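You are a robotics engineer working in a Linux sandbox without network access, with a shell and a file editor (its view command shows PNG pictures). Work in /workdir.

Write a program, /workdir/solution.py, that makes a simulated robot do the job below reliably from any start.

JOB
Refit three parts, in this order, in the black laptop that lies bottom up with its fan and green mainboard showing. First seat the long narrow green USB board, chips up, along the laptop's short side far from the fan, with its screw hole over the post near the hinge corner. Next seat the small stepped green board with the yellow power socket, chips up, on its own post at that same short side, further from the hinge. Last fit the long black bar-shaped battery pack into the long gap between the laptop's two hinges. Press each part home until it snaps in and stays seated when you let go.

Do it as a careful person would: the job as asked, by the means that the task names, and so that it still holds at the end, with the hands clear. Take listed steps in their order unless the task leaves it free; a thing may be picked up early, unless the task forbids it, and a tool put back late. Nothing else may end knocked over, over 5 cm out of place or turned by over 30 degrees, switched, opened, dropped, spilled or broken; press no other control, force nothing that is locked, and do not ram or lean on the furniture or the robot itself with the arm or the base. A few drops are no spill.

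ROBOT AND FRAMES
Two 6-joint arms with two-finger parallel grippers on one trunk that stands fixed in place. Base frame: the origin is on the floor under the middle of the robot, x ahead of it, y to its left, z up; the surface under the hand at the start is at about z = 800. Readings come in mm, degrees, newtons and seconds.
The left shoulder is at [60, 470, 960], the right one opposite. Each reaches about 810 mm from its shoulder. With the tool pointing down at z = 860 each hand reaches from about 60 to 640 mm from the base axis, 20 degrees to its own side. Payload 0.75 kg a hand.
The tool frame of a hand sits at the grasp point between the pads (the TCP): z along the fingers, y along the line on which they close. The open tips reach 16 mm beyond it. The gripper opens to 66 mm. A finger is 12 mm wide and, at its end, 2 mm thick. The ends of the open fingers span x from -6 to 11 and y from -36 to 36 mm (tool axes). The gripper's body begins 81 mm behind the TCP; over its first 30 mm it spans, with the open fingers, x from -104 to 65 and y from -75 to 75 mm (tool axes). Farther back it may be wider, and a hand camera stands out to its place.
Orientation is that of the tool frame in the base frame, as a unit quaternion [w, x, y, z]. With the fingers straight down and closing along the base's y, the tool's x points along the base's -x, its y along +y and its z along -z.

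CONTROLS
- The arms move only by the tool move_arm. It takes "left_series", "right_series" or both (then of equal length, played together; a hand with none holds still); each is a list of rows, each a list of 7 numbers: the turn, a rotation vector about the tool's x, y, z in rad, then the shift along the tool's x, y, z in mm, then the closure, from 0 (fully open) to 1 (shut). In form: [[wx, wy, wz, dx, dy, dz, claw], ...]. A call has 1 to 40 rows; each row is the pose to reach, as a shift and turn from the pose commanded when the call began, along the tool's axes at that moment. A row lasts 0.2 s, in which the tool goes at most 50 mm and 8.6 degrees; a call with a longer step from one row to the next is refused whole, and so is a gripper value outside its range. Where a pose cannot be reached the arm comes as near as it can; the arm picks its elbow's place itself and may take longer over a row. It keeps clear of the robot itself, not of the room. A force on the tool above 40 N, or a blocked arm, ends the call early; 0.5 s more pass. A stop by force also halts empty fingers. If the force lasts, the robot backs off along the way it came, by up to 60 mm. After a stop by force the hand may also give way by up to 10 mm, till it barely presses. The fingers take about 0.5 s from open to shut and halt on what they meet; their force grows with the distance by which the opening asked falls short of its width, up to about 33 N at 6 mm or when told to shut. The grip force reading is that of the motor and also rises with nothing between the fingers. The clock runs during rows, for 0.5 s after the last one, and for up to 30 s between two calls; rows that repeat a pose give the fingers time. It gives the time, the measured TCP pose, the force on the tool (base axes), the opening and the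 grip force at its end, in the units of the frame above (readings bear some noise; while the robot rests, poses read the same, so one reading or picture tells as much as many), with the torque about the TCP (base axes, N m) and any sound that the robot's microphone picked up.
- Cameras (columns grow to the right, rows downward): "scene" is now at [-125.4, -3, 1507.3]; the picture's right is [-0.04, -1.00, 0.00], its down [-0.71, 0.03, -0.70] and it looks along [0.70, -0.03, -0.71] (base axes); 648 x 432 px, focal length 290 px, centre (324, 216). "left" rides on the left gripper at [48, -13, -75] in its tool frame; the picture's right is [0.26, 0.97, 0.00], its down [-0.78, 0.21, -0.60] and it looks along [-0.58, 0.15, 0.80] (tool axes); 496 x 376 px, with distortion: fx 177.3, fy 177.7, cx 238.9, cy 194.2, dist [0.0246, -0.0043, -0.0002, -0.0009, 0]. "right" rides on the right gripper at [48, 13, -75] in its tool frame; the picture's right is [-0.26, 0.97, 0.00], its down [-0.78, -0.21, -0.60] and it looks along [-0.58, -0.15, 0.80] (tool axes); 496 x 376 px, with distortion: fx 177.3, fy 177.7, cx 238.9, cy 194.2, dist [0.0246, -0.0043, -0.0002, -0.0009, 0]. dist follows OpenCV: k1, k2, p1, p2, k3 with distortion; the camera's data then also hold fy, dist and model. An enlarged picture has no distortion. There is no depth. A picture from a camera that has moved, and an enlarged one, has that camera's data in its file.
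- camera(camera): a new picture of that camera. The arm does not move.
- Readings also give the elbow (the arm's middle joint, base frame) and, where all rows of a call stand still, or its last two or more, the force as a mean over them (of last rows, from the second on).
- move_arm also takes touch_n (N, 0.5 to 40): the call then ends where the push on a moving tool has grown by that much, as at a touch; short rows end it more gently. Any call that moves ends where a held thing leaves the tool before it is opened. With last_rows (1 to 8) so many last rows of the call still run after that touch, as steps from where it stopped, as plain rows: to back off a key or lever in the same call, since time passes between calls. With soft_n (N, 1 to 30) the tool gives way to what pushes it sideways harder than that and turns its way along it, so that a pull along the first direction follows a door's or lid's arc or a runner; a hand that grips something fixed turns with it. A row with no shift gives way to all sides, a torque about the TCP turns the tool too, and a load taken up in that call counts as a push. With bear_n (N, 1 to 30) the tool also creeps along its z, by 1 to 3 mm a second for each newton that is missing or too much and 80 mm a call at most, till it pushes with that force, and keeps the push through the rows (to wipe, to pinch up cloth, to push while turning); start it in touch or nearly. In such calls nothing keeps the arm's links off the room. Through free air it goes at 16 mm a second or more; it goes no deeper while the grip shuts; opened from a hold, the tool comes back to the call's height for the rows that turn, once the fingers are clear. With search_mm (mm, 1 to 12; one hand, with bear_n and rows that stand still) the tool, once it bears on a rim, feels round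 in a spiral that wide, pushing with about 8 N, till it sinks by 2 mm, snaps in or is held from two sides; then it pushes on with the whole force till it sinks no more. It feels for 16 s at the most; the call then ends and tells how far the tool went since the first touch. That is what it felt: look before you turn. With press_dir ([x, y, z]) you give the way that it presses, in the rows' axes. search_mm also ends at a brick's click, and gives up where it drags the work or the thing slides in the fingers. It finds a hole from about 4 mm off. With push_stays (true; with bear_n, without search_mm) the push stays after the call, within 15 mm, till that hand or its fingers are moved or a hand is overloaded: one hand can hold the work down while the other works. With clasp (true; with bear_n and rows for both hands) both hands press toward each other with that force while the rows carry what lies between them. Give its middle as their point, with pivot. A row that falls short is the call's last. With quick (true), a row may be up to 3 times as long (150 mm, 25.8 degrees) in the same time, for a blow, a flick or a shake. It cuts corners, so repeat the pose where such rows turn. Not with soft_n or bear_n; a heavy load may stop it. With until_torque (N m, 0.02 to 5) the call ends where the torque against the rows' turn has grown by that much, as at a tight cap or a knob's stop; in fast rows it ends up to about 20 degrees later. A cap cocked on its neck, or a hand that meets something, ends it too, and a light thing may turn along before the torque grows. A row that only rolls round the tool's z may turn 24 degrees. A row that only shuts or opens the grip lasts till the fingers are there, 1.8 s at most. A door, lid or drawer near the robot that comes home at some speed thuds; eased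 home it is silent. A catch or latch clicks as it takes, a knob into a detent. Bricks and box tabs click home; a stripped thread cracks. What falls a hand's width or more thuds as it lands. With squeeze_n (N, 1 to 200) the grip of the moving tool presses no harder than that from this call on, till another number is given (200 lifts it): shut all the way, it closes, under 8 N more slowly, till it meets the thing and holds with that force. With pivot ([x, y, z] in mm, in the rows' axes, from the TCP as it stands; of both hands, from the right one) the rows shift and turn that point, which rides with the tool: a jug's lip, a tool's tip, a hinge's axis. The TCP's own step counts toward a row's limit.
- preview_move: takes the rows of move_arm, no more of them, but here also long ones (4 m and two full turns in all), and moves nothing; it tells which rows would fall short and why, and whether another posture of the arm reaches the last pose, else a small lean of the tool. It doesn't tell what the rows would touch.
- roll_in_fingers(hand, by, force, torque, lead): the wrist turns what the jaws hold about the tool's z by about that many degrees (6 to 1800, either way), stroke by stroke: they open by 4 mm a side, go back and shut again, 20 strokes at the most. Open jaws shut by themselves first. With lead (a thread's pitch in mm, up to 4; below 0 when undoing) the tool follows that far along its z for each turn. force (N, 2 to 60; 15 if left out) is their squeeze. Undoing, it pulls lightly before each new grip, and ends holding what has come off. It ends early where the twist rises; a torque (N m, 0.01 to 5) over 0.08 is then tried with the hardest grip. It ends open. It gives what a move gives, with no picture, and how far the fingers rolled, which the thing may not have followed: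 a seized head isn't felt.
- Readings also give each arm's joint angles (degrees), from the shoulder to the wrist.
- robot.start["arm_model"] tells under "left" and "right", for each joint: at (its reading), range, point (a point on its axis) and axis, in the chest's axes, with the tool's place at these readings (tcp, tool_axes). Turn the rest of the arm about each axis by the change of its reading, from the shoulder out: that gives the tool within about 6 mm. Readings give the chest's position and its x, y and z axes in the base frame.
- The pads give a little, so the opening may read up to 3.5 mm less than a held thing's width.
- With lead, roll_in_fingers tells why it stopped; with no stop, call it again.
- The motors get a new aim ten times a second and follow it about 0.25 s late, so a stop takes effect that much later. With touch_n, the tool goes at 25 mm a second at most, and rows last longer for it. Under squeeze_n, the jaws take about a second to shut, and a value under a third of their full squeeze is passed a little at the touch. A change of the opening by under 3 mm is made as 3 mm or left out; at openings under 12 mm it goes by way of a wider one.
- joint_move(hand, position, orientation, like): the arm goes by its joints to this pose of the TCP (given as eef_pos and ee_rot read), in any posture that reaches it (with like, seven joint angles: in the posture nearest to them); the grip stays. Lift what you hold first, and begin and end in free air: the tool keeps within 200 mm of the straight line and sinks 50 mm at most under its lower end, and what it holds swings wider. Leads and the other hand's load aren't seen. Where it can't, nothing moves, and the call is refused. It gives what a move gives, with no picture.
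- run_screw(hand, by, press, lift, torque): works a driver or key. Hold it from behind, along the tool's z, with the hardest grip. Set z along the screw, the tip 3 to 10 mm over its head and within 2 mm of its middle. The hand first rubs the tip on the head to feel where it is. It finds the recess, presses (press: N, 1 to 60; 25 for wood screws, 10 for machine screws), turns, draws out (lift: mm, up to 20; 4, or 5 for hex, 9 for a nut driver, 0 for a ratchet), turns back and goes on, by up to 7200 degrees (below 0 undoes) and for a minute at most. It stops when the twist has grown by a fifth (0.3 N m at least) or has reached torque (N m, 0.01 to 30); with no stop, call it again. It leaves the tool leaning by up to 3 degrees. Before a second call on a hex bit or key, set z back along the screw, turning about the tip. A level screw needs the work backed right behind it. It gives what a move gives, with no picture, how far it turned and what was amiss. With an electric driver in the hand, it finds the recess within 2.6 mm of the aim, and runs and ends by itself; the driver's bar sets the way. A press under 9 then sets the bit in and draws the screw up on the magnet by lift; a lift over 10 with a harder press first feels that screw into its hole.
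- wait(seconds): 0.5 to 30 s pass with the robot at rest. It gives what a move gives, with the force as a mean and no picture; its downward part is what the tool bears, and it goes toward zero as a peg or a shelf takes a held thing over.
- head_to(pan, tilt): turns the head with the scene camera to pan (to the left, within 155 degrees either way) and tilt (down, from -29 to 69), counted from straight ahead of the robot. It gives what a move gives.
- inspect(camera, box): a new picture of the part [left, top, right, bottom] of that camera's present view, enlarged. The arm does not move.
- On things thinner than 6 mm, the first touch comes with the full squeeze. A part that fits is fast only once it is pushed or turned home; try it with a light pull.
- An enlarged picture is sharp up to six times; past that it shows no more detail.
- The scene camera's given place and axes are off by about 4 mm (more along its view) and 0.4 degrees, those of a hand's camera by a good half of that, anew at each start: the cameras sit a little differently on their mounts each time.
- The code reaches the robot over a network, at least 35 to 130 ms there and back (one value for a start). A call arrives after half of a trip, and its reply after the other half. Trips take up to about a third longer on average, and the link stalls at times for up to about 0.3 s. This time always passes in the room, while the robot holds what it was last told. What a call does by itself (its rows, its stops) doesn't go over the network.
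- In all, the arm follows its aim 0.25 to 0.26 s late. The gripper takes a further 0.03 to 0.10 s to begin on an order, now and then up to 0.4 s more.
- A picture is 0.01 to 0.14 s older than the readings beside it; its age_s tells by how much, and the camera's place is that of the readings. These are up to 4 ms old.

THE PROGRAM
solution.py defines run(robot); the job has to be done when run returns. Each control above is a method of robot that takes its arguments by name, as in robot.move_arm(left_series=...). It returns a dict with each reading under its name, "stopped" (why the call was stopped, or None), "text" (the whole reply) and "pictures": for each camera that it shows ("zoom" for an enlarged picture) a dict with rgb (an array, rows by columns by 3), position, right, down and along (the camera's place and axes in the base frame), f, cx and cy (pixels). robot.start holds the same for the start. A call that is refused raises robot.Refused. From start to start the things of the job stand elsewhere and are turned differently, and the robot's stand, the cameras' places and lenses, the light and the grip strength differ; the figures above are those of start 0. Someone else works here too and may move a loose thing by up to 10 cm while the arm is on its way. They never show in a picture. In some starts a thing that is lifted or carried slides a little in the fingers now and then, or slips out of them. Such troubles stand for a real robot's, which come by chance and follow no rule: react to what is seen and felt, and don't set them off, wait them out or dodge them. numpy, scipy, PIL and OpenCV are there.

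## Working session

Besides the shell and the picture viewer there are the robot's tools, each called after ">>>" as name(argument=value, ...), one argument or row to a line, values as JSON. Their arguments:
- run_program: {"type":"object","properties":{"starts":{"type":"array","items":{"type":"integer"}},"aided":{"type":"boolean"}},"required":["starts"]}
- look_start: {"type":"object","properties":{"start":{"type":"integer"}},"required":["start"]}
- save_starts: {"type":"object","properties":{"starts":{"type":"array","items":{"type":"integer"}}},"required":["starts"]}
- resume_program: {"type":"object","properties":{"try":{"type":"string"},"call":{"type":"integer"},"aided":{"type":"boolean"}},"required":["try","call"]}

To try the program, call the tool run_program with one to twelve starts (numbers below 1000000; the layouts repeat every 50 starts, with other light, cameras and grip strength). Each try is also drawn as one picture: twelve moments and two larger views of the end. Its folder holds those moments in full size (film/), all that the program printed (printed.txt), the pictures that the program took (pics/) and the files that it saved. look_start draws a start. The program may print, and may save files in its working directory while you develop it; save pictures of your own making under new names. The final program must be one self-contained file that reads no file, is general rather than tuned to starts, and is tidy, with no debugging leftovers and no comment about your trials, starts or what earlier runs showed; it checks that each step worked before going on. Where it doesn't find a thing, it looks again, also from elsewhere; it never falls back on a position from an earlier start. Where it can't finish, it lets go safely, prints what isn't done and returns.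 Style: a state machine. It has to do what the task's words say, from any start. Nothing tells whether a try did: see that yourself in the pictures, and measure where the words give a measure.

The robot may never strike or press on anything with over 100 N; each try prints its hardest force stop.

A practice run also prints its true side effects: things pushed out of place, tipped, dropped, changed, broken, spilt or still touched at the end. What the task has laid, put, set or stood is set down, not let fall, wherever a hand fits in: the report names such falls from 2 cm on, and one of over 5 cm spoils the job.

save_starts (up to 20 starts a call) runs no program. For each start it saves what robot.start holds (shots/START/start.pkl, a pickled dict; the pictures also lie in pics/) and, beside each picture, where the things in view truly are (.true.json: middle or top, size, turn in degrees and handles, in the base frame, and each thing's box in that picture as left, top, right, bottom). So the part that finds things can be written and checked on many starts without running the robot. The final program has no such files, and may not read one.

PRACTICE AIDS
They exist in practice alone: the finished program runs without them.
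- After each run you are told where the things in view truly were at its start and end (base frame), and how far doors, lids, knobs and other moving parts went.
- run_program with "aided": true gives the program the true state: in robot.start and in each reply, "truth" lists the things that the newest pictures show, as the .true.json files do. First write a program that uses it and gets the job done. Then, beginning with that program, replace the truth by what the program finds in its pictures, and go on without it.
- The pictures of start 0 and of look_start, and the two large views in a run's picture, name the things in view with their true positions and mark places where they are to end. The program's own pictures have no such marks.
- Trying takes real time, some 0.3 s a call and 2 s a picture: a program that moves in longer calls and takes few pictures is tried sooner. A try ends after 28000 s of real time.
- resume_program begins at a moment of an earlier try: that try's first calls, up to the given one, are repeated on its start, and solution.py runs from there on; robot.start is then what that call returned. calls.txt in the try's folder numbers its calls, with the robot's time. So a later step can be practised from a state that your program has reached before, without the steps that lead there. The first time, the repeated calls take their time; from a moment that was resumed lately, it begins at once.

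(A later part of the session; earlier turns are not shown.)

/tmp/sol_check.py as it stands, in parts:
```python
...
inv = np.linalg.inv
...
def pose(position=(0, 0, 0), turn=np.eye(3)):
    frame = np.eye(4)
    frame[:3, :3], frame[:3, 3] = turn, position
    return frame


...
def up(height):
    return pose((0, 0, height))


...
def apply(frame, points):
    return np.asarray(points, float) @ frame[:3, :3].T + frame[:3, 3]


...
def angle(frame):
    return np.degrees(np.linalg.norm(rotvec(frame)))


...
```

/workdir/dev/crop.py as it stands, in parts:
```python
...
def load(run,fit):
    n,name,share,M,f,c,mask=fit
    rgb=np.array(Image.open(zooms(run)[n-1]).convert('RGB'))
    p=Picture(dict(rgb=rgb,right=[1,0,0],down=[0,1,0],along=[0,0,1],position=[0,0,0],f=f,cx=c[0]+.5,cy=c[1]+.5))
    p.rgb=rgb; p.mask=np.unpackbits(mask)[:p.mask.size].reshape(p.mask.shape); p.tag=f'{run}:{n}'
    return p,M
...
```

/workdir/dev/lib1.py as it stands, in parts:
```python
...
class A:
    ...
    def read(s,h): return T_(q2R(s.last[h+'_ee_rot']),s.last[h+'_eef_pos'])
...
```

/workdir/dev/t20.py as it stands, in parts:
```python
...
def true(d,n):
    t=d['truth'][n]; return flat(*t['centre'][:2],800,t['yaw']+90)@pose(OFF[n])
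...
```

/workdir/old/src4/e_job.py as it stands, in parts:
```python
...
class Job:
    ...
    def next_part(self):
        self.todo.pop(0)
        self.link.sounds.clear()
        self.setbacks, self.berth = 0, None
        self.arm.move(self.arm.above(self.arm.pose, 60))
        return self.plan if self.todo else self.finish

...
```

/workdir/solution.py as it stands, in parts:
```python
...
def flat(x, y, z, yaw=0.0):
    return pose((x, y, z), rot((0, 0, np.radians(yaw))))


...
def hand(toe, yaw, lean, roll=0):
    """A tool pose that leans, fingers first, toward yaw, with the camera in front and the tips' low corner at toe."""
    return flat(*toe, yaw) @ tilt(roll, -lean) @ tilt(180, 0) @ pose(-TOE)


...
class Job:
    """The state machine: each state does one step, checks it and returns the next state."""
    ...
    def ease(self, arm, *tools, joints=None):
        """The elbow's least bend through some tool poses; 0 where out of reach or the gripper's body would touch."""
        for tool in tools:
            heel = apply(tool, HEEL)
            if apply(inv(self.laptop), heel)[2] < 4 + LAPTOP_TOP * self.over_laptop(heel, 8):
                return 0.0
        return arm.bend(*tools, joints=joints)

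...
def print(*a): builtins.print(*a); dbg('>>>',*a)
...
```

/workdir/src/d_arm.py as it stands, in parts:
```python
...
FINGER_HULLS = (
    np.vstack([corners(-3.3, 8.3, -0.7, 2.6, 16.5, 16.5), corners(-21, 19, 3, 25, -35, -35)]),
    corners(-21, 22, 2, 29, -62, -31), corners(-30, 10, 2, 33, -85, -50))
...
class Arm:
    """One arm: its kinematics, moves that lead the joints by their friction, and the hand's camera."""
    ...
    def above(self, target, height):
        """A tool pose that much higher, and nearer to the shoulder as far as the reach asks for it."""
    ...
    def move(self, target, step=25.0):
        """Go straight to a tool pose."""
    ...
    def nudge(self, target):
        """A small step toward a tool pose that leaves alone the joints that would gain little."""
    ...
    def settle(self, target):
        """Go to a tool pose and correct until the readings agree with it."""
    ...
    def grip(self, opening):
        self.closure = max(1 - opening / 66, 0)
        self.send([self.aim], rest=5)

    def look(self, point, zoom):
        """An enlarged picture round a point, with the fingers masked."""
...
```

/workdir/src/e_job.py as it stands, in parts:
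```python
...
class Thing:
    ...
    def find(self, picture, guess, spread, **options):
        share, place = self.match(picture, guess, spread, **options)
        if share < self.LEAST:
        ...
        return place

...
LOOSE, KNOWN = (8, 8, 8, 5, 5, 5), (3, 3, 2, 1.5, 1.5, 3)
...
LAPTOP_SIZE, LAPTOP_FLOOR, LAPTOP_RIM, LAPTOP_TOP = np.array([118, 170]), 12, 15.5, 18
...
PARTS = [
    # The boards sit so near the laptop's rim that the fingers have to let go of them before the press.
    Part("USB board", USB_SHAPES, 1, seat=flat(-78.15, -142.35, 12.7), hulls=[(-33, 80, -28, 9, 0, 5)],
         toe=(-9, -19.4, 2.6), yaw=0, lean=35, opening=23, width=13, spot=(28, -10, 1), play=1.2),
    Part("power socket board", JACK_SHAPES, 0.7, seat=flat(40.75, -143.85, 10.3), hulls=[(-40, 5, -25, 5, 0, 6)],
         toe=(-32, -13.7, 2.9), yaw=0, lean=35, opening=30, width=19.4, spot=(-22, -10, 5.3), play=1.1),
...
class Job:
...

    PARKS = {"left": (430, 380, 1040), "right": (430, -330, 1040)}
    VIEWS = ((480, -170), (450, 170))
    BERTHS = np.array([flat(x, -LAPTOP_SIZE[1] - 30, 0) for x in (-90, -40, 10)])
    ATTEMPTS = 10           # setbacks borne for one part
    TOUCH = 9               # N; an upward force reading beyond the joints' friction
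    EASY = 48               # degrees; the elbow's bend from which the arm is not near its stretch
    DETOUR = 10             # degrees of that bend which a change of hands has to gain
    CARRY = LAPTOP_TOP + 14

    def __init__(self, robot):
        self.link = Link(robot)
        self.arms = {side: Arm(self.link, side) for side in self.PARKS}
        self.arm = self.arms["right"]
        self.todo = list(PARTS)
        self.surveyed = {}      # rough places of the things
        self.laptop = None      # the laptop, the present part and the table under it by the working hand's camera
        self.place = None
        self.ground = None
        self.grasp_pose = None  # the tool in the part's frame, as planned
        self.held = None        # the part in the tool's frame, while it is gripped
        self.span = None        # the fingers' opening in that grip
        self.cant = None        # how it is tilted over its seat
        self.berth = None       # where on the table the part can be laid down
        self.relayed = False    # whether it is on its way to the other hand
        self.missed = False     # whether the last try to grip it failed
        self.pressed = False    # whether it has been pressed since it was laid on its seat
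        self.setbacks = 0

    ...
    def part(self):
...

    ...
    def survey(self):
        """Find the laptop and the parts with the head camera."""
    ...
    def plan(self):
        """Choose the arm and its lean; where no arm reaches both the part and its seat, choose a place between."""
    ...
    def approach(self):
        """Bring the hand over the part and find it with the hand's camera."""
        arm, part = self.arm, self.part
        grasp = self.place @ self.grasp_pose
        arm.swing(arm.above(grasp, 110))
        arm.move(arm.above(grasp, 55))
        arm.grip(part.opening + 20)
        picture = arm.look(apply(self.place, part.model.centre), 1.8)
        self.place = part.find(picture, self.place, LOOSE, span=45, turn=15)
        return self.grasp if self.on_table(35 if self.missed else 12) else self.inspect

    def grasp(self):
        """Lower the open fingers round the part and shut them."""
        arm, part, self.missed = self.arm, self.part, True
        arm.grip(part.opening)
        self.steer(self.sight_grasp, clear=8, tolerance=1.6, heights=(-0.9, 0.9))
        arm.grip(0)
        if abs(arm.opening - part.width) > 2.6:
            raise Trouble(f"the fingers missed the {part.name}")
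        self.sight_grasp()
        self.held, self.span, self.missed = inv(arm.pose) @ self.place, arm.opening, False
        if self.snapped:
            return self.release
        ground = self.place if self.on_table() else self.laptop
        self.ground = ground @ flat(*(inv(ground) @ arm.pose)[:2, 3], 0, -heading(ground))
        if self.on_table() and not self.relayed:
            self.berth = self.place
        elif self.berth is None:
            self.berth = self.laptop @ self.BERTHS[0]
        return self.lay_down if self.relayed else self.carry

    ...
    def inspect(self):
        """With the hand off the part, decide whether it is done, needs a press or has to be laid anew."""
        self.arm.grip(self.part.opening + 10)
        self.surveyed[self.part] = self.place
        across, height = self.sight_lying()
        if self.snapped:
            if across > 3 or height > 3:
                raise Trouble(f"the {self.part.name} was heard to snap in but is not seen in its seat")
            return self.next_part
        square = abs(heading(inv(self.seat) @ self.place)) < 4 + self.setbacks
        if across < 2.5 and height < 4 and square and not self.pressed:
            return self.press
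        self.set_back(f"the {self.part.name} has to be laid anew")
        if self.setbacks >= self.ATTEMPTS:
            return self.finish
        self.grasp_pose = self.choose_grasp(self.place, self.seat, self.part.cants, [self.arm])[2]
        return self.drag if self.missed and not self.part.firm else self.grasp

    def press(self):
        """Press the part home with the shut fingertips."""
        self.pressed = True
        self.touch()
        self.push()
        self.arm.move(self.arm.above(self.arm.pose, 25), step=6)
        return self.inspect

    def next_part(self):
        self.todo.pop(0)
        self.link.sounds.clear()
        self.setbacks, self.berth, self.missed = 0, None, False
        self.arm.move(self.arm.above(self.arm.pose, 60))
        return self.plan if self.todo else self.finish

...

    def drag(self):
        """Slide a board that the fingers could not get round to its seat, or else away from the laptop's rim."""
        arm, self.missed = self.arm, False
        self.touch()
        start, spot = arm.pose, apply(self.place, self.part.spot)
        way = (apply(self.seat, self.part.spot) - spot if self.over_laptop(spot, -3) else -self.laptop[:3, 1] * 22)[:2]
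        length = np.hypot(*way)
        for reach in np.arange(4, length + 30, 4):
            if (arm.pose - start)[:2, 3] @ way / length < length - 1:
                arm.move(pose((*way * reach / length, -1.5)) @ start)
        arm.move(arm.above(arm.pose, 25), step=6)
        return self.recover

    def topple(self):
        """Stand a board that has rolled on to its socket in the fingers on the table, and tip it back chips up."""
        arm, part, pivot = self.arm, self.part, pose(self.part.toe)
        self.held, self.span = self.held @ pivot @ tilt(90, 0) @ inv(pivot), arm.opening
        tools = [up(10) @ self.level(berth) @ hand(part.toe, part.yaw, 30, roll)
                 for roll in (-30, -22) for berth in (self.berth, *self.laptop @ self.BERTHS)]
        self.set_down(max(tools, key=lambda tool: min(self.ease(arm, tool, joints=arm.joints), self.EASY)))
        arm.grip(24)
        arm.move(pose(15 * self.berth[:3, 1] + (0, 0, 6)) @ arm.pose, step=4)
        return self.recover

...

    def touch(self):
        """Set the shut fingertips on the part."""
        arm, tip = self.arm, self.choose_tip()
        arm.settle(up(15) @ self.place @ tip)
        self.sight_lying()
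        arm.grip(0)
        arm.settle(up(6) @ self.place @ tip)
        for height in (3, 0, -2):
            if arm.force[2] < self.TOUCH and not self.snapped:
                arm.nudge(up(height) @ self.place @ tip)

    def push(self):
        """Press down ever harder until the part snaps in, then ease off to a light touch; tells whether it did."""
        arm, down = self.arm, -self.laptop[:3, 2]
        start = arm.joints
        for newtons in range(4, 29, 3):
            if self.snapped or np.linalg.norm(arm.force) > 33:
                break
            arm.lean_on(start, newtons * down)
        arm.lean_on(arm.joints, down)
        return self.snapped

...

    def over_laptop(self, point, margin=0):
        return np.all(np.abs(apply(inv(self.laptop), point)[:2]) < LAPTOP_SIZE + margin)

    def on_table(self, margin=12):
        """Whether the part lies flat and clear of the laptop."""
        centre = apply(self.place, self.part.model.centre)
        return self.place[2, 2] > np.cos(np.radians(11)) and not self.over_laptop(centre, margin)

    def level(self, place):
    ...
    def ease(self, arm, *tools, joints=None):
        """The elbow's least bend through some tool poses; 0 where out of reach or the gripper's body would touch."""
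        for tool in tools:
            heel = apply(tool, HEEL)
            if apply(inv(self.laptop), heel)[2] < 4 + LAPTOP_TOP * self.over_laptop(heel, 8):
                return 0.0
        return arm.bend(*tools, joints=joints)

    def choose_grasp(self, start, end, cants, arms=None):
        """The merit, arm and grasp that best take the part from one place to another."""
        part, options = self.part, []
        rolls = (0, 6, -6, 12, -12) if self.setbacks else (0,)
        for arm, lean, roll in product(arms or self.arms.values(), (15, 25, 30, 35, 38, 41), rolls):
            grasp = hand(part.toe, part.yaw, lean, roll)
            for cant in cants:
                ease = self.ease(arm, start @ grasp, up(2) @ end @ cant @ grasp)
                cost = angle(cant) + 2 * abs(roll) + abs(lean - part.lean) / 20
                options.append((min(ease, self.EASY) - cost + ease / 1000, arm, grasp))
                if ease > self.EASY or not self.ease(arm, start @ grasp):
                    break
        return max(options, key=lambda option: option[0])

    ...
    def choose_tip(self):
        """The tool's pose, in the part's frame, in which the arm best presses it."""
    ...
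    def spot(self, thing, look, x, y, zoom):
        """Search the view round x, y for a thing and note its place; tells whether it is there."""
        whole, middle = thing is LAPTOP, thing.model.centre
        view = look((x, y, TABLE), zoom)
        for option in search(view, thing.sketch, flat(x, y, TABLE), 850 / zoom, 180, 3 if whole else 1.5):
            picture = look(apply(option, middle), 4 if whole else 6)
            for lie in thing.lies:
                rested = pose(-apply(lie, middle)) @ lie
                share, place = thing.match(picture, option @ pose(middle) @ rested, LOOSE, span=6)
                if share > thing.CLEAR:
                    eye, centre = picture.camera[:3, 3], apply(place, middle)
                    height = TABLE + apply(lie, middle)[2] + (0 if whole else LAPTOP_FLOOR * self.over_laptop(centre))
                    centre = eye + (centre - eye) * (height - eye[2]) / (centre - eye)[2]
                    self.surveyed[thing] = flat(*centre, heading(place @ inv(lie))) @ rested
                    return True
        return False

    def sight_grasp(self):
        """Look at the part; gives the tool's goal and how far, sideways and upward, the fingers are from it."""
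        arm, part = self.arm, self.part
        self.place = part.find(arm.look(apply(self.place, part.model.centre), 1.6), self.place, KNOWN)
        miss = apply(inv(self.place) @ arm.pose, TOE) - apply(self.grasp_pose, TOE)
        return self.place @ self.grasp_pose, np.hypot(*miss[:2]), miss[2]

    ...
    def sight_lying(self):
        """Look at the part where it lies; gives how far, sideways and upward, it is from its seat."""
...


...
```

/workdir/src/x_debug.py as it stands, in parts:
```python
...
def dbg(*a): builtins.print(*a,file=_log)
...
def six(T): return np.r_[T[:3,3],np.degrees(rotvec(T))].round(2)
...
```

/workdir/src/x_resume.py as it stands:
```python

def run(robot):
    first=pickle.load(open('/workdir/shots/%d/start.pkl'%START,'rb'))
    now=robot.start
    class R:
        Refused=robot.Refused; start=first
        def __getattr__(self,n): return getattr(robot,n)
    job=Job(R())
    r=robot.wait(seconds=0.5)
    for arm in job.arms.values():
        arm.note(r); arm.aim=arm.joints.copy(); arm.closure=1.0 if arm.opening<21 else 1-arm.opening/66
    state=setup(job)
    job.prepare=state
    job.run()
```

>>> resume_program(
  try="044_start0",
  call=117,
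)

```text
start 0: the program ran to its end; ended at 673 s after 433 calls; force stops 0; side effects: none; picture: runs/046_start0/film.png
truly, at the start (base frame, mm): opened laptop middle [495.0, 77.0, 814.0], turned -91.0 degrees; usb board middle [460.0, -199.0, 803.0], turned -90.0 degrees; laptop battery pack middle [333.0, 100.0, 809.0], turned -90.0 degrees; power jack board middle [578.0, -192.0, 803.0], turned -90.0 degrees; cooling fan middle [464.0, 189.0, 814.0], turned to -0.0 degrees (shut 0.0, open 360.0); laptop lid middle [504.0, 77.0, 803.0], turned to -0.0 degrees (shut 0.0, open 135.0); wireless card middle [662.0, -348.0, 801.0], turned -78.0 degrees; clock battery middle [550.0, 240.0, 819.0], turned -91.0 degrees
truly, at the end (base frame, mm): opened laptop middle [495.0, 76.0, 814.0], turned -91.0 degrees; usb board middle [460.0, -199.0, 803.0], turned -90.0 degrees; clock battery middle [551.0, 239.0, 819.0], turned -91.0 degrees; cooling fan middle [465.0, 188.0, 814.0], turned to -0.0 degrees (shut 0.0, open 360.0); wireless card middle [662.0, -348.0, 801.0], turned -78.0 degrees; power jack board middle [559.0, -124.0, 803.0], turned -114.0 degrees; nylon spudger middle [607.0, 619.0, 802.0], turned -89.0 degrees; laptop battery pack middle [333.0, 100.0, 809.0], turned -90.0 degrees; dust brush middle [635.0, 625.0, 808.0], turned -86.0 degrees; laptop lid middle [504.0, 76.0, 803.0], turned to -0.0 degrees (shut 0.0, open 135.0); grey aerial lead middle [499.0, -26.0, 811.0]; red tester screwdriver middle [800.0, -438.0, 811.0], turned -123.0 degrees; old laptop middle [831.0, 479.0, 823.0], turned -85.0 degrees
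truly, parts that move: cooling fan turns from 0 (shut) to 360 (open) degrees: -0 at the start, -0 to -0 on the way, -0 at the end; laptop lid turns from 0 (shut) to 135 (open) degrees: -0 at the start, -0 to -0 on the way, -0 at the end; right top drawer slides from 0 (shut) to 340 (open) mm: 0 at the start, 0 to 0 on the way, 0 at the end
grasp: the hand has come down on something
the power socket board has to be laid anew
grasp: the hand has come down on something
the power socket board has to be laid anew
grasp: the hand has come down on something
the power socket board has to be laid anew
grasp: the hand does not come down where it should
the power socket board has to be laid anew
grasp: the hand does not come down where it should
the power socket board has to be laid anew
Not done: power socket board
```

```bash
cd /workdir; ./lg 046 0 | cut -c1-130 | head -90
```

```text
== survey 0 jack
spot laptop 2 [497.39 76.43 800 0 0 -1.41] 0.94
spot jack 4 [582.34 -112.11 800 0 0 -22.91] 0.83
== plan 151.4 jack
plan right lean 35 False [60, 78]
== approach 151.4 jack
 search jack 5 0.38>0.87 4 off [-5.43 -0.76 -1.67 0.27 0.96 0.75] 0.1s
grasp_pose [-0 -35 -0] bend 61
== grasp 164.0 jack
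6 g 0.88 [6.5 0.1 58.7] [-0.6 1.4 0.7] F [-3.94 -5.23 -0.26] 29.9
7 g 0.87 [-0.5 0.3 17] [-0.1 -0 0.1] F [2.58 2.27 5.24] 29.9
8 g 0.88 [0.2 2.4 14.5] [0.7 0.5 0.3] F [-2.98 0.95 13.98] 29.9
>>> grasp: the hand has come down on something
== recover 177.8 jack
== survey 187.3 jack
spot laptop 10 [496.83 77.03 800 0 0 -1.39] 0.94
spot jack 12 [581.7 -111.41 800 0 0 -22.88] 0.83
== plan 188.6 jack
plan right lean 35 False [60, 78]
== approach 188.6 jack
 search jack 13 0.41>0.88 4 off [-4.38 -0.83 -1.46 -0.28 0.76 0.76] 0.1s
== inspect 202.4 jack
 search laptop 14 0.36>0.96 4 off [-5.93 -0.14 3.19 0.97 0.95 0.44] 0.1s
 search jack 15 0.33>0.87 4 off [0.01 -0.07 0.19 -0 0.2 -0.02] 0.0s
15 s 0.87*4 0.96*4 [46.4 -35.2 -10] [-0.9 -0.1 -21.2] toe [-28.3 -11.7 58.1] F [5.45 6.01 0.61] 40.0
>>> the jack has to be laid anew
== drag 204.3 jack
tip 21 lean 35 bend 74
 search jack 17 0.22>0.86 4 off [1.11 -1.04 0.87 0.04 -0.22 -0.18] 0.0s
17 s 0.86*4 0.95 [46.4 -35.3 -10.1] [-1 0.1 -21.1] toe [-22.7 -9.2 18.9] F [3.86 3.26 -7.17] 40.0
 mv [553.9 -112.8 811.2] [554.4 -114.4 808.4] F [3.16 4.4 5.08]
 mv [554.5 -116.4 804.3] [553.7 -115.1 806] F [15.93 16.87 -5.27]
 mv [554.5 -120.4 804.3] [554 -119.2 805.8] F [16.09 17.49 -5.92]
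 mv [554.4 -124.4 804.3] [554.6 -124.1 805.8] F [15.47 15.88 -5.65]
 mv [554.3 -128.4 804.3] [553.7 -128.9 803.5] F [16.03 16.06 -6.5]
 mv [554.2 -132.4 804.3] [553.6 -133 802.8] F [16.43 16.25 -6.86]
 mv [554.1 -136.4 804.3] [553.1 -136.5 803.1] F [16.47 15.92 -7.31]
 mv [553.1 -136.5 828.1] [552.4 -137.6 828] F [-0.47 -1.05 -9.16]
== recover 231.1 jack
== survey 243.2 jack
spot laptop 19 [497.78 75.94 800 0 0 -1.4] 0.94
spot jack 21 [582.81 -115.69 800 0 0 -24.15] 0.83
== plan 244.6 jack
plan right lean 35 False [59, 78]
== approach 244.6 jack
 search jack 22 0.40>0.88 4 off [-6.13 -0.29 -1.82 -0.12 0.91 0.78] 0.1s
grasp_pose [-0 -35 -0] bend 61
== grasp 257.8 jack
23 g 0.89 [6.7 0.8 55.7] [-0.3 1 0.5] F [5.38 5.84 0.88] 30.1
24 g 0.88 [-0.7 0.8 15.7] [0.5 0.1 -0] F [9.18 10.03 -0.54] 30.1
25 g 0.88 [-0.5 1.8 12] [0.4 0.4 -0.1] F [12.41 18.33 6.16] 29.9
26 g 0.87 [-0.2 0.8 11.3] [0 0.2 0.1] F [-15.15 -13.17 11.76] 30.4
>>> grasp: the hand has come down on something
== recover 280.1 jack
== survey 289.7 jack
spot laptop 28 [497.43 76.43 800 0 0 -1.39] 0.94
spot jack 30 [582.31 -115.14 800 0 0 -24.17] 0.83
== plan 290.9 jack
plan right lean 35 False [59, 78]
== approach 290.9 jack
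 search jack 31 0.41>0.88 4 off [-5.49 -0.45 -1.83 -0.32 0.87 0.81] 0.1s
== inspect 304.5 jack
 search laptop 32 0.33>0.96 4 off [-7.07 0.5 2.7 0.92 1 0.53] 0.1s
 search jack 33 0.17>0.87 4 off [0 -0.08 -0.07 -0.33 -0.14 0.02] 0.1s
33 s 0.87*4 0.96*4 [46.4 -37.8 -10.2] [-1.2 -0.3 -22.5] toe [-27.5 -13.2 59.8] F [-2.94 -4.08 -0.06] 40.2
>>> the jack has to be laid anew
== drag 306.7 jack
tip 22 lean 35 bend 74
 search jack 35 0.12>0.87 4 off [1.36 -0.92 1.62 0.69 0 -0.25] 0.0s
35 s 0.87*4 0.95 [46.3 -37.9 -10.2] [-0.7 0 -22.4] toe [-22.8 -9 18.6] F [-0.33 -1.91 -2.03] 40.2
 mv [553.9 -115.2 811.3] [553 -115.1 810.7] F [2.96 3.89 5.29]
 mv [554.2 -118.8 804] [553.5 -117.4 806] F [15.79 16.84 -5.03]
 mv [554.1 -122.8 804] [555.3 -123.5 805.9] F [16.43 16.98 -6.16]
 mv [554 -126.8 804] [555.4 -127.3 804.7] F [15.14 16.39 -6.56]
 mv [553.9 -130.8 804] [554.1 -130.9 803] F [16.37 16.56 -7.16]
 mv [553.8 -134.8 804] [553.6 -134.3 802.8] F [16.78 16.32 -7.11]
 mv [553.7 -138.8 804] [554.4 -138.5 804] F [16.37 16.48 -7.06]
 mv [554.4 -138.5 829] [554.9 -138.4 829.3] F [-1.43 -1.6 -9.45]
== recover 328.6 jack
== survey 340.6 jack
spot laptop 37 [496.88 76.98 800 0 0 -1.38] 0.94
spot jack 39 [581.17 -117.76 800 0 0 -24.98] 0.84
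== plan 341.8 jack
plan right lean 35 False [60, 78]
== approach 341.8 jack
 search jack 40 0.42>0.88 4 off [-4.64 -1 -1.8 -0.28 1.13 0.73] 0.1s
grasp_pose [-0 -35 -0] bend 61
== grasp 355.6 jack
41 g 0.90 [4.2 1.7 55.8] [-0.1 0.8 0.7] F [4.48 5.16 0.71] 29.9
42 g 0.89 [-1.1 0 16.6] [0.3 -0.2 -0.3] F [-2.72 -3.1 -2.41] 29.9
```

```bash
cd /workdir; ./mk; cat > /tmp/t1.py <<'E'
import sys,pickle,json; sys.path.insert(0,'/workdir')
from solution import *
class R:
    start=pickle.load(open('/workdir/shots/0/start.pkl','rb'))
j=Job(R())
import glob
for s in range(20):
    t=json.load(open(glob.glob('/workdir/shots/%d/pics/*scene*.true.json'%s)[0]))
    t=t if isinstance(t,list) else t.get('things',t)
    if s==0: print(str(t)[:400])
    L=[o for o in t if 'opened laptop' in str(o)][0]
    m=L.get('middle'); yaw=L.get('turn',L.get('turned'))
    j.laptop=flat(m[0]+2,m[1],800,yaw+90)
    row=[]
    for where in (flat(40,-177,0),flat(70,-177,0,-20),flat(40,-140,10)):
        pl=j.laptop@where
        row.append([(a.side[0],[round(j.ease(a,pl@hand((-17.5,-8,1),90,l))) for l in (15,25,35)]) for a in j.arms.values()])
    print(s,m[:2],yaw,row)
E
python3 /tmp/t1.py
```

```text
[{'name': 'opened laptop', 'centre': [495.0, 77.0, 814.0], 'size': [340.0, 236.0, 14.0], 'yaw': -91.0, 'tilt': 0, 'foot_top_z': [807.0, 821.0], 'box': [231, 203, 347, 261]}, {'name': 'usb board', 'centre': [460.0, -199.0, 803.0], 'size': [34.0, 110.0, 6.0], 'yaw': -90.0, 'tilt': 0, 'foot_top_z': [800.0, 806.0], 'box': [373, 225, 387, 252]}, {'name': 'laptop battery pack', 'centre': [333.0, 100.0, Traceback (most recent call last):
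  File "/tmp/t1.py", line 13, in <module>
    j.laptop=flat(m[0]+2,m[1],800,yaw+90)
                  ~^^^
TypeError: 'NoneType' object is not subscriptable
```

```bash
cd /workdir; sed -i "s/m=L.get('middle'); yaw=.*/m=L['centre']; yaw=L['yaw']/; s/    if s==0.*//" /tmp/t1.py; python3 /tmp/t1.py | tr -d "'(),"
```

```text
0 [495.0 77.0] -91.0 [[l [0 0 0] r [60 69 75]] [l [0 0 0] r [53 67 77]] [l [0 0 0] r [48 60 68]]]
1 [470.0 110.0] -87.0 [[l [0 0 0] r [53 63 70]] [l [0 0 0] r [45 61 72]] [l [0 0 0] r [39 53 62]]]
2 [523.0 130.0] -93.0 [[l [0 0 0] r [29 48 59]] [l [0 0 0] r [0 44 60]] [l [0 0 0] r [0 28 47]]]
3 [534.0 197.0] -93.0 [[l [0 0 0] r [0 0 0]] [l [0 0 0] r [0 0 0]] [l [0 0 0] r [0 0 0]]]
4 [599.0 88.0] -78.0 [[l [0 0 0] r [0 0 0]] [l [0 0 0] r [0 0 0]] [l [0 0 0] r [0 0 0]]]
5 [461.0 73.0] -101.0 [[l [0 0 0] r [84 92 99]] [l [0 0 0] r [79 90 99]] [l [0 0 0] r [73 83 91]]]
6 [518.0 128.0] -78.0 [[l [0 0 0] r [0 0 0]] [l [0 0 0] r [0 0 0]] [l [0 0 0] r [0 0 0]]]
7 [513.0 98.0] -93.0 [[l [0 0 0] r [50 61 69]] [l [0 0 0] r [41 59 71]] [l [0 0 0] r [32 50 60]]]
8 [574.0 79.0] -80.0 [[l [0 0 0] r [0 0 0]] [l [0 0 0] r [0 0 0]] [l [0 0 0] r [0 0 0]]]
9 [569.0 102.0] -100.0 [[l [0 0 0] r [32 50 61]] [l [0 0 0] r [0 47 62]] [l [0 0 0] r [0 31 49]]]
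10 [520.0 130.0] -75.0 [[l [0 0 0] r [0 0 0]] [l [0 0 0] r [0 0 0]] [l [0 0 0] r [0 0 0]]]
11 [606.0 41.0] -70.0 [[l [0 0 0] r [0 0 0]] [l [0 0 0] r [0 0 0]] [l [0 0 0] r [0 0 0]]]
12 [578.0 112.0] -82.0 [[l [0 0 0] r [0 0 0]] [l [0 0 0] r [0 0 0]] [l [0 0 0] r [0 0 0]]]
13 [511.0 154.0] -90.0 [[l [0 0 0] r [0 36 50]] [l [0 0 0] r [0 31 52]] [l [0 0 0] r [0 0 34]]]
14 [591.0 79.0] -70.0 [[l [0 0 0] r [0 0 0]] [l [0 0 0] r [0 0 0]] [l [0 0 0] r [0 0 0]]]
15 [491.0 102.0] -91.0 [[l [0 0 0] r [55 65 72]] [l [0 0 0] r [47 62 73]] [l [0 0 0] r [40 54 64]]]
16 [539.0 162.0] -88.0 [[l [0 0 0] r [0 0 0]] [l [0 0 0] r [0 0 0]] [l [0 0 0] r [0 0 0]]]
17 [491.0 111.0] -98.0 [[l [0 0 0] r [63 73 81]] [l [0 0 0] r [57 71 82]] [l [0 0 0] r [49 63 73]]]
18 [548.0 153.0] -96.0 [[l [0 0 0] r [0 31 48]] [l [0 0 0] r [0 0 49]] [l [0 0 0] r [0 0 28]]]
19 [480.0 135.0] -79.0 [[l [0 0 0] r [0 0 38]] [l [0 0 0] r [0 0 43]] [l [0 0 0] r [0 0 0]]]
```

```bash
cd /workdir; grep -n "" runs/046_start0/calls.txt | sed -n 135,160p | cut -d: -f2 | tr '\n' ';'; cat > /tmp/s0b.py <<'E'
START=0
def setup(job):
    job.todo=PARTS[1:2]; arm=job.arm
    job.arms['left'].eye=pose((.67,-2.31,-2.87))@job.arms['left'].eye; arm.eye=pose((2.28,-.28,-3.39))@arm.eye
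    job.survey(); job.plan(); job.missed=True; job.approach(); job.inspect()
    for depth in (-6,-14):
        job.touch(); start=arm.pose; p0=job.place
        arm.move(up(depth-3)@start); start=arm.pose
        for reach in range(4,22,4):
            arm.move(pose((0,-reach,depth))@start)
            dbg('place',six(inv(p0)@job.part.find(arm.look(apply(job.place,job.part.model.centre),1.8),job.place,KNOWN,span=20)))
        arm.move(arm.above(arm.pose,25),step=6); arm.grip(40); job.place=job.part.find(arm.look(apply(job.place,job.part.model.centre),1.8),job.place,LOOSE,span=30)
        dbg('moved',six(inv(p0)@job.place))
    return job.finish
Arm.BLOCKED=30
E
sed -i "s/            dbg('place'.*//" /tmp/s0b.py; ./mk src/x_debug.py src/x_resume.py /tmp/s0b.py
```

```text
135 171.8 s move_arm;136 173.0 s move_arm;137 174.2 s move_arm;138 175.3 s move_arm;139 175.4 s inspect;140 176.6 s move_arm;141 177.8 s move_arm;142 179.6 s move_arm;143 181.2 s move_arm;144 187.3 s move_arm;145 188.6 s head_to;146 188.6 s camera;147 188.7 s inspect;148 190.4 s inspect;149 190.5 s inspect;150 190.7 s inspect;151 198.6 s move_arm;152 200.0 s move_arm;153 202.4 s move_arm;154 202.4 s inspect;155 204.3 s move_arm;156 204.4 s inspect;157 204.6 s inspect;158 206.7 s move_arm;159 208.0 s move_arm;160 209.2 s move_arm;
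```

>>> resume_program(
  try="044_start0",
  call=117,
)

```text
start 0: the program crashed; ended at 205 s after 47 calls; force stops 1, the hardest at 40 N; side effects: jack board is still touched; picture: runs/047_start0/film.png
truly, at the start (base frame, mm): opened laptop middle [495.0, 77.0, 814.0], turned -91.0 degrees; usb board middle [460.0, -199.0, 803.0], turned -90.0 degrees; laptop battery pack middle [333.0, 100.0, 809.0], turned -90.0 degrees; power jack board middle [578.0, -192.0, 803.0], turned -90.0 degrees; cooling fan middle [464.0, 189.0, 814.0], turned to -0.0 degrees (shut 0.0, open 360.0); laptop lid middle [504.0, 77.0, 803.0], turned to -0.0 degrees (shut 0.0, open 135.0); wireless card middle [662.0, -348.0, 801.0], turned -78.0 degrees; clock battery middle [550.0, 240.0, 819.0], turned -91.0 degrees
truly, at the end (base frame, mm): opened laptop middle [495.0, 76.0, 814.0], turned -91.0 degrees; power jack board middle [558.0, -125.0, 803.0], turned -119.0 degrees; grey aerial lead middle [498.0, -27.0, 811.0]; black aerial lead middle [493.0, -24.0, 811.0]; usb board middle [460.0, -199.0, 803.0], turned -90.0 degrees; grey aerial plug middle [511.0, 25.0, 811.0], turned -61.0 degrees; black aerial plug middle [503.0, 28.0, 811.0], turned -68.0 degrees; laptop lid middle [503.0, 75.0, 803.0], turned to -0.0 degrees (shut 0.0, open 135.0); wireless card middle [662.0, -348.0, 801.0], turned -78.0 degrees; clock battery middle [551.0, 238.0, 819.0], turned -91.0 degrees; cooling fan middle [465.0, 188.0, 814.0], turned to -0.0 degrees (shut 0.0, open 360.0); laptop battery pack middle [333.0, 100.0, 809.0], turned -90.0 degrees; nylon spudger middle [607.0, 619.0, 802.0], turned -89.0 degrees; dust brush middle [635.0, 625.0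, 808.0], turned -86.0 degrees; red tester screwdriver middle [800.0, -438.0, 811.0], turned -123.0 degrees; right top drawer middle [751.0, -443.0, 629.0], slid to 0.0 (shut 0.0, open 340.0)
truly, parts that move: cooling fan turns from 0 (shut) to 360 (open) degrees: -0 at the start, -0 to -0 on the way, -0 at the end; laptop lid turns from 0 (shut) to 135 (open) degrees: -0 at the start, -0 to -0 on the way, -0 at the end; right top drawer slides from 0 (shut) to 340 (open) mm: 0 at the start, 0 to 0 on the way, 0 at the end
the power socket board has to be laid anew
Traceback (most recent call last):
  File "solution.py", line 1260, in run
    state=setup(job)
  File "solution.py", line 1272, in setup
    arm.move(pose((0,-reach,depth))@start)
    ~~~~~~~~^^^^^^^^^^^^^^^^^^^^^^^^^^^^^^
  File "solution.py", line 1191, in g
    r=f(self,*a,**k)
  File "solution.py", line 537, in move
    self.follow(path[1:])
    ~~~~~~~~~~~^^^^^^^^^^
  File "solution.py", line 513, in follow
    self.send(aims)
    ~~~~~~~~~^^^^^^
  File "solution.py", line 501, in send
    raise Trouble(f"the {self.side} arm was stopped: {reply['stopped']}")
<run_path>.Trouble: the right arm was stopped: stopped in row 3 (right hand): the force on the tool passed its limit at 40 N (the readings are from after the stop); the commanded pose is now the measured one
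```

```bash
cd /workdir; ./lg 047 0 | cut -c1-130 | tail -32
```

```text
== survey 0 jack
spot laptop 2 [497.39 76.43 800 0 0 -1.41] 0.94
spot jack 4 [582.34 -112.11 800 0 0 -22.91] 0.83
== plan 151.4 jack
plan right lean 35 False [60, 78]
== approach 151.4 jack
 search jack 5 0.40>0.88 4 off [-5.46 -0.7 -1.68 -0.19 1.11 0.78] 0.1s
== inspect 163.9 jack
 search laptop 6 0.34>0.96 4 off [-6.78 0.22 2.43 0.83 1 0.47] 0.1s
 search jack 7 0.47>0.88 4 off [0.13 0.05 -0.1 0.43 -0.02 0.01] 0.0s
7 s 0.88*4 0.96*4 [46.5 -35.2 -10.3] [-0.2 -0.1 -21.2] toe [-25.5 -12.2 61.9] F [-3.66 -4.95 -0.39] 40.0
>>> the jack has to be laid anew
tip 21 lean 35 bend 74
 search jack 9 0.14>0.86 4 off [1.48 -0.92 1.49 -0.22 -0.21 -0.2] 0.0s
9 s 0.86*4 0.96 [46.4 -35.2 -10.1] [-0.7 0.2 -21.1] toe [-23.7 -9.2 19.8] F [17.06 18.2 -6.39] 40.0
 mv [554.1 -113 811.3] [555 -112.3 815.1] F [-8.96 -7.06 3.97]
 mv [555.2 -112.4 796.8] [557.2 -110.9 804.7] F [1.34 3.09 12.36]
 mv [557.2 -114.9 798.7] [558.4 -110.3 804.3] F [7.13 11.51 13.16]
 mv [557.2 -118.9 798.7] [557.3 -120.5 803.4] F [14.17 15.72 -1.29]
 mv [557.2 -122.9 798.7] [557.8 -121.9 802.1] F [-6.12 -3.54 10.87]
 mv [557.2 -126.9 798.7] [557 -124.7 802.1] F [15.35 16.91 -0.69]
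 mv [557.2 -130.9 798.7] [557.1 -128 801.2] F [14.84 17.56 -1.33]
 mv [557.1 -128 826.2] [555.4 -132.6 813.5] F [-1.69 -1.52 -9.46]
 search jack 10 0.22>0.87 4 off [-0.59 -4.86 0.3 0.21 0.45 -0.4] 0.1s
moved [-0.59 -4.86 0.3 0.21 0.45 -0.4]
tip 21 lean 36 bend 76
12 s 0.88 0.95 [44.4 -39.6 -9.8] [-0.9 0.4 -21.5] toe [-22.5 -9.9 20.2] F [5.3 4 -0.73] 40.0
 mv [552 -117 811.6] [550.8 -117.2 807.8] F [4.42 3.18 5.55]
 mv [552.1 -116.8 788.6] [556 -112.3 803.9] F [4.72 5.7 13.83]
 !! 204.5 move_arm ['stopped in row 3 (right hand): the force on the tool passed its limit at 40 N (the readings are from after th
```

```bash
cd /workdir; for d in runs/0[12]*_start* runs/03[0-6]*; do t=$(grep -v "All three" $d/printed.txt 2>/dev/null | grep -E "slip|anew|Not done|not where|missed" | cut -c1-70 | head -4 | tr '\n' '|' | sed 's/power socket board/jack/g'); [ -n "$t" ] && echo "${d#runs/}: $t"; done; ls -d runs/0[12]* runs/03[0-6]* | wc -l; ./lg 042 0 | tail -40 | cut -c1-130
```

```text
018_start5: Not done: USB board, jack, battery pack|
019_start0: Not done: battery pack|
019_start1: land: the laptop is not where it was|land: the laptop is not where it was|
019_start3: Not done: USB board, jack, battery pack|
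019_start5: land: the laptop is not where it was|land: the laptop is not where it was|land: the laptop is not where it was|land: the laptop is not where it was|
020_start1: Not done: battery pack|
021_start16: approach: the jack is not where it was|
022_start15: Not done: battery pack|
023_start11: Not done: jack, battery pack|
023_start12: the jack has to be laid anew|Not done: jack, battery pack|
023_start16: approach: the USB board is not where it was|approach: the USB board is not where it was|approach: the USB board is not where it was|approach: the USB board is not where it was|
026_start7: the USB board has to be laid anew|the USB board has to be laid anew|the jack has to be laid anew|the jack has to be laid anew|
028_start2: the USB board has to be laid anew|the USB board has to be laid anew|Not done: jack, battery pack|
028_start6: the USB board has to be laid anew|the USB board has to be laid anew|Not done: jack, battery pack|
029_start10: the jack has to be laid anew|approach: the battery pack is not where it was|approach: the battery pack is not where it was|approach: the battery pack is not where it was|
029_start13: the jack has to be laid anew|the battery pack has to be laid anew|
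029_start8: the jack has to be laid anew|the battery pack has to be laid anew|the battery pack has to be laid anew|
030_start59: inspect: the battery pack is not where it was|the battery pack has to be laid anew|grasp: the fingers missed the battery pack|the battery pack has to be laid anew|
036_start52: land: the jack has slipped out|Not done: jack, battery pack|
036_start56: approach: the battery pack is not where it was|
036_start57: approach: the battery pack is not where it was|approach: the battery pack is not where it was|
72
plan right lean 35 False [89, 77]
== approach 8.9 jack
 search jack 7 0.40>0.84 4 off [-4.06 0.12 0.16 0.71 -0.26 -0.33] 0.1s
grasp_pose [-0 -35 -0] bend 90
== grasp 21.9 jack
8 g 0.88 [4.8 -1 52.9] [-0.3 -0.3 -1.1] F [-1.06 -0.09 4.43] 29.9
9 g 0.83 [-0.5 1.2 17.1] [0.3 0.4 -0.4] F [-1.47 -1.45 -0.57] 29.9
10 g 0.83 [-0.4 0.6 7] [-0 0.2 -0] F [-2.68 -2.11 -1.48] 29.9
11 g 0.84 [-0.9 0.6 1.6] [-0.2 -0.1 -0.4] F [-9.81 -6.65 4.57] 29.9
12 g 0.85 [-1.1 0.6 -1.5] [-0.3 -0.2 -0.5] F [-11.09 -6.94 5.43] 29.9
13 g 0.84 [-0 0.6 -0.7] [-0.2 0.1 0.3] F [-2.31 -1.82 -0.69] 29.9
14 g 0.84 [0.2 -0.1 -1.4] [-0.1 0.7 -0.1] F [0.59 -0.64 -0.13] 19.3
== carry 38.0 jack
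cant [0 0] bend 77 now [36 38 90 -43 30 -109]
 search laptop 15 0.32>0.94 4 off [-5.36 -0.01 1.93 0.87 0.77 0.1] 0.1s
cant [0 0] bend 79 now [51 40 77 -39 46 -104]
15 s 0.87 0.94*4 [6.7 0.3 27.1] [-0.6 -0.5 -0.2] toe [-31.8 -13.8 1.2] F [-12.89 -17.05 2.03] 19.3
16 s 0.86 0.96 [-0.8 -15.8 14.7] [0.3 0.7 0.1] toe [-31.8 -13.8 1.1] F [1.86 3.53 -2.04] 19.3
17 s 0.87 0.95 [-0.8 -14.8 6.5] [0.4 -0.1 0.3] toe [-31.7 -13.7 0.8] F [2.43 4.37 -0.68] 19.3
18 s 0.87 0.95 [-1.1 -15.9 3.9] [-0.1 0.1 -0] toe [-31.7 -13.7 0.8] F [6.59 6.99 -7.62] 19.3
19 s 0.87 0.95 [-1.1 -15.8 3.9] [0 0.1 -0] toe [-31.7 -13.7 0.8] F [6.59 6.99 -7.62] 19.3
EDGE opening 0.0
== topple 60.6 jack
== recover 89.8 jack
== survey 102.3 jack
spot laptop 26 [497.47 77.78 800 0 0 -1.26] 0.94
 search jack 28 0.29>0.86 22 off [-4.53 1.93 12.56 31.62 -0.45 3.35] 0.3s
spot jack 28 [549.17 -98.91 800 0 0 -14.08] 0.86*22
== plan 103.4 jack
plan right lean 35 False [73, 77]
== approach 103.4 jack
 search jack 29 0.20>0.78 23 off [-13.24 0.5 10.85 27.18 1.32 -0.12] 0.8s
== inspect 116.8 jack
 search laptop 30 0.26>0.92 4 off [-6.34 0.67 2.18 0.92 0.84 0.23] 0.1s
 search jack 31 0.48>0.88 4 off [-0.25 0.9 0.9 6.82 -0.12 0.69] 0.1s
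31 s 0.88*4 0.92*4 [5.7 -24.5 -3] [33.2 -3.8 -11.9] toe [-19.1 15.1 47.9] F [-3.52 -5.17 -0.87] 40.0
>>> the jack has to be laid anew
== finish 119.6 jack
>>> Not done: jack
end 129.8
```

```bash
cd /workdir; for r in "029 8" "029 13" "029 10" "030 59" "036 52"; do ./lg $r | sed 's/ F \[[^]]*\]//' | grep -B7 -m2 ">>>" | grep -v -E "^(cant|--|==| push| search)" | cut -c1-110; echo; done
```

```text
18 g 0.74*10 [-0.9 -0.2 0.4] [-0.3 -0 0.6] 19.6
19 s 0.72*10 0.91*12 [6.9 -0.6 24.9] [2.6 1 -2.2] toe [-33.1 -13.8 3.2] 19.6
DROP [-5 1 20 1]
>>> land: dropped
plan right lean 38 False [56, 52]
27 s 0.66*50 0.90*10 [-5.4 2.3 1.1] [6.2 3.4 2.5] toe [-31.7 -5.9 61.2] 39.6
>>> the jack has to be laid anew

21 g 0.78 [-0.4 -0.2 -0.9] [-0 -0.3 -0.3] 19.6
22 s 0.74*10 0.95*4 [6.7 -12 20.8] [-1.1 1.1 -1.9] toe [-32.5 -13.7 1.6] 19.6
DROP [5 3 16 4]
>>> land: dropped
plan left lean 38 False [45, 44]
30 s 0.81 0.94*4 [8.9 1.2 0.6] [-0.9 -0.2 -2.4] toe [-35.7 -13.1 59.5] 40.0
>>> the jack has to be laid anew

21 g 0.81 [-0.2 -0.1 -0.9] [0.9 1 0.8] 19.6
22 s 0.82 0.96*4 [-15.2 5.5 19.8] [-3 1 1] toe [-32.2 -13.7 2] 19.6
DROP [-5 5 18 1]
>>> land: dropped
plan right lean 38 False [44, 58]
30 s 0.80*4 0.96*4 [8.5 -1 -0.1] [6.2 9 -12.9] toe [-64.6 -13 53.2] 39.5
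>>> the jack has to be laid anew

 !! 222.7 move_arm ['heard: snap'] snap None
 !! 226.1 move_arm ['heard: pop'] pop None
>>> inspect: the bat is not where it was
plan left lean 25 False [85, 82]
75 s 0.76*10 0.84*4 [-4.3 0.1 -5.1] [2.3 1.6 -0.1] toe [-15.2 -6.6 63.7] 45.8
>>> the bat has to be laid anew

41 s 0.76*10 0.88*4 [1.7 9.1 22.8] [0.4 0.1 0.6] toe [-32.2 -13.8 2.5] 19.6
42 s 0.77*10 0.78*10 [-1.1 -0.6 11] [0.9 0.4 -0.3] toe [-32.1 -13.8 2.2] 19.6
43 s 0.77*10 0.78*10 [0.7 -0.3 11.9] [0.9 0.2 0.4] toe [-32.1 -13.8 2.4] 19.6
44 s 0.77*10 0.77*10 [1.3 -1 8.3] [0.4 -0.2 -0.1] toe [-32.2 -13.9 2.6] 19.6
45 s 0.74*10 0.77*10 [0.3 1.8 10.6] [1.2 -0.3 0.4] toe [-32.2 -13.9 2.6] 19.6
46 s 0.74*10 0.77*10 [-0 0.9 11.1] [1 -0.1 0.3] toe [-32.2 -13.9 2.6] 19.6
>>> land: the jack has slipped out
spot jack 72 None 0.36*50
spot jack 76 None 0.36*50
>>> seek: the jack is not in sight
```

```bash
cd /workdir; python3 - <<'E'
p='src/e_job.py'; s=open(p).read()
def rep(a,b,n=1):
    global s
    assert s.count(a)==n,(a,s.count(a)); s=s.replace(a,b)
def cut(a,b):
    global s
    i=s.index(a); j=s.index(b,i); s=s[:i]+s[j:]
cut("    def drag(self):","    def topple(self):")
cut("    def touch(self):","    def push(self):")
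rep("        self.missed = False     # whether the last try to grip it failed\n","")
rep("self.on_table(35 if self.missed else 12)","self.on_table()")
rep("arm, part, self.missed = self.arm, self.part, True","arm, part = self.arm, self.part")
rep("self.held, self.span, self.missed = inv(arm.pose) @ self.place, arm.opening, False","self.held, self.span = inv(arm.pose) @ self.place, arm.opening")
rep('''        self.grasp_pose = self.choose_grasp(self.place, self.seat, self.part.cants, [self.arm])[2]
        return self.drag if self.missed and not self.part.firm else self.grasp
''','''        end = self.berth if self.relayed else self.seat
        self.grasp_pose = self.choose_grasp(self.place, end, self.part.cants, [self.arm])[2]
        return self.grasp
''')
rep('''        self.pressed = True
        self.touch()
        self.push()
        self.arm.move(self.arm.above(self.arm.pose, 25), step=6)
''','''        arm, tip, self.pressed = self.arm, self.choose_tip(), True
        arm.settle(up(15) @ self.place @ tip)
        self.sight_lying()
        arm.grip(0)
        arm.settle(up(6) @ self.place @ tip)
        for height in (3, 0, -2):
            if arm.force[2] < self.TOUCH and not self.snapped:
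                arm.nudge(up(height) @ self.place @ tip)
        self.push()
        arm.move(arm.above(arm.pose, 25), step=6)
''')
rep("self.setbacks, self.berth, self.missed = 0, None, False","self.setbacks, self.berth = 0, None")
rep('''    def over_laptop(self, point, margin=0):
        return np.all(np.abs(apply(inv(self.laptop), point)[:2]) < LAPTOP_SIZE + margin)

    def on_table(self, margin=12):
        """Whether the part lies flat and clear of the laptop."""
        centre = apply(self.place, self.part.model.centre)
        return self.place[2, 2] > np.cos(np.radians(11)) and not self.over_laptop(centre, margin)
''','''    def gap(self, points):
        """How far points lie outside the laptop's outline."""
        return (np.abs(apply(inv(self.laptop), points)[..., :2]) - LAPTOP_SIZE).max(axis=-1)

    def on_table(self):
        """Whether the part lies flat and clear of the laptop."""
        centre = apply(self.place, self.part.model.centre)
        return self.place[2, 2] > np.cos(np.radians(11)) and self.gap(centre) > self.ROOM

    def crowding(self, tool):
        """How far the open fingers, at a tool pose beside the laptop, would reach into its wall."""
        flank = np.linspace(FINGER_HULLS[0][:8], FINGER_HULLS[0][8:], 50).reshape(-1, 3) + (0, self.part.opening / 2, 0)
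        points = apply(tool, np.vstack([flank, flank * (1, -1, 1)]))
        return -self.gap(points[apply(inv(self.laptop), points)[:, 2] < LAPTOP_RIM]).min(initial=0)
''')
rep("LAPTOP_TOP * self.over_laptop(heel, 8)","LAPTOP_TOP * (self.gap(heel) < 8)")
rep("LAPTOP_FLOOR * self.over_laptop(centre))","LAPTOP_FLOOR * (self.gap(centre) < 0))")
rep('''        for arm, lean, roll in product(arms or self.arms.values(), (15, 25, 30, 35, 38, 41), rolls):
            grasp = hand(part.toe, part.yaw, lean, roll)
            for cant in cants:
                ease = self.ease(arm, start @ grasp, up(2) @ end @ cant @ grasp)
                cost = angle(cant) + 2 * abs(roll) + abs(lean - part.lean) / 20
                options.append((min(ease, self.EASY) - cost + ease / 1000, arm, grasp))
''','''        beside = arms is not None and 0 < self.gap(apply(start, part.model.centre)) < self.ROOM
        sidesteps = (0, 0.5, -0.5, 1, -1) if beside else (0,)
        for arm, lean, roll, side in product(arms or self.arms.values(), (15, 25, 30, 35, 38, 41), rolls, sidesteps):
            grasp = hand(part.toe, part.yaw + 14 * side, lean, roll) @ pose((0, 3.2 * np.sign(side), 0))
            cost = 2 * abs(roll) + abs(lean - part.lean) / 20 + abs(side) + 20 * beside * self.crowding(start @ grasp)
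            for cant in cants:
                ease = self.ease(arm, start @ grasp, up(2) @ end @ cant @ grasp)
                options.append((min(ease, self.EASY) - cost - angle(cant) + ease / 1000, arm, grasp))
''')
rep("    CARRY = LAPTOP_TOP + 14\n","    ROOM = 30               # from a part's middle to the laptop, within which the fingers may meet its wall\n    CARRY = LAPTOP_TOP + 14\n")
rep("1.6), self.place, KNOWN)","1.6), self.place, KNOWN, turn=15)")
open(p,'w').write(s)
E
awk 'length>120{print FILENAME": "FNR}' src/[a-e]_*.py; grep -n over_laptop src/*.py; ./mk src/x_debug.py src/x_resume.py /tmp/s0.py
```

```text
(no output)
```

>>> resume_program(
  try="044_start0",
  call=117,
)

```text
start 0: the program ran to its end; ended at 429 s after 213 calls; force stops 1, the hardest at 40 N; side effects: none; picture: runs/048_start0/film.png
truly, at the start (base frame, mm): opened laptop middle [495.0, 77.0, 814.0], turned -91.0 degrees; usb board middle [460.0, -199.0, 803.0], turned -90.0 degrees; laptop battery pack middle [333.0, 100.0, 809.0], turned -90.0 degrees; power jack board middle [578.0, -192.0, 803.0], turned -90.0 degrees; cooling fan middle [464.0, 189.0, 814.0], turned to -0.0 degrees (shut 0.0, open 360.0); laptop lid middle [504.0, 77.0, 803.0], turned to -0.0 degrees (shut 0.0, open 135.0); wireless card middle [662.0, -348.0, 801.0], turned -78.0 degrees; clock battery middle [550.0, 240.0, 819.0], turned -91.0 degrees
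truly, at the end (base frame, mm): opened laptop middle [496.0, 76.0, 814.0], turned -91.0 degrees; usb board middle [460.0, -199.0, 803.0], turned -90.0 degrees; clock battery middle [551.0, 239.0, 819.0], turned -91.0 degrees; cooling fan middle [465.0, 189.0, 814.0], turned to -0.1 degrees (shut 0.0, open 360.0); wireless card middle [662.0, -348.0, 801.0], turned -78.0 degrees; power jack board middle [565.0, -108.0, 803.0], turned -103.0 degrees; nylon spudger middle [607.0, 619.0, 802.0], turned -89.0 degrees; laptop battery pack middle [333.0, 100.0, 809.0], turned -90.0 degrees; dust brush middle [635.0, 625.0, 808.0], turned -86.0 degrees; laptop lid middle [504.0, 76.0, 803.0], turned to -0.0 degrees (shut 0.0, open 135.0); red tester screwdriver middle [800.0, -438.0, 811.0], turned -123.0 degrees
truly, parts that move: cooling fan turns from 0 (shut) to 360 (open) degrees: -0 at the start, -0.1 to -0 on the way, -0.1 at the end; laptop lid turns from 0 (shut) to 135 (open) degrees: -0 at the start, -0 to -0 on the way, -0 at the end; right top drawer slides from 0 (shut) to 340 (open) mm: 0 at the start, 0 to 0 on the way, 0 at the end
the power socket board has to be laid anew
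grasp: the right arm was stopped: stopped in row 1 (right hand): the force on the tool passed its limit at 40 N (the readings are from after the stop); the commanded pose is now the measured one
the power socket board has to be laid anew
grasp: the hand has come down on something
the power socket board has to be laid anew
grasp: the hand has come down on something
the power socket board has to be laid anew
grasp: the hand has come down on something
the power socket board has to be laid anew
grasp: the hand has come down on something
Not done: power socket board
```

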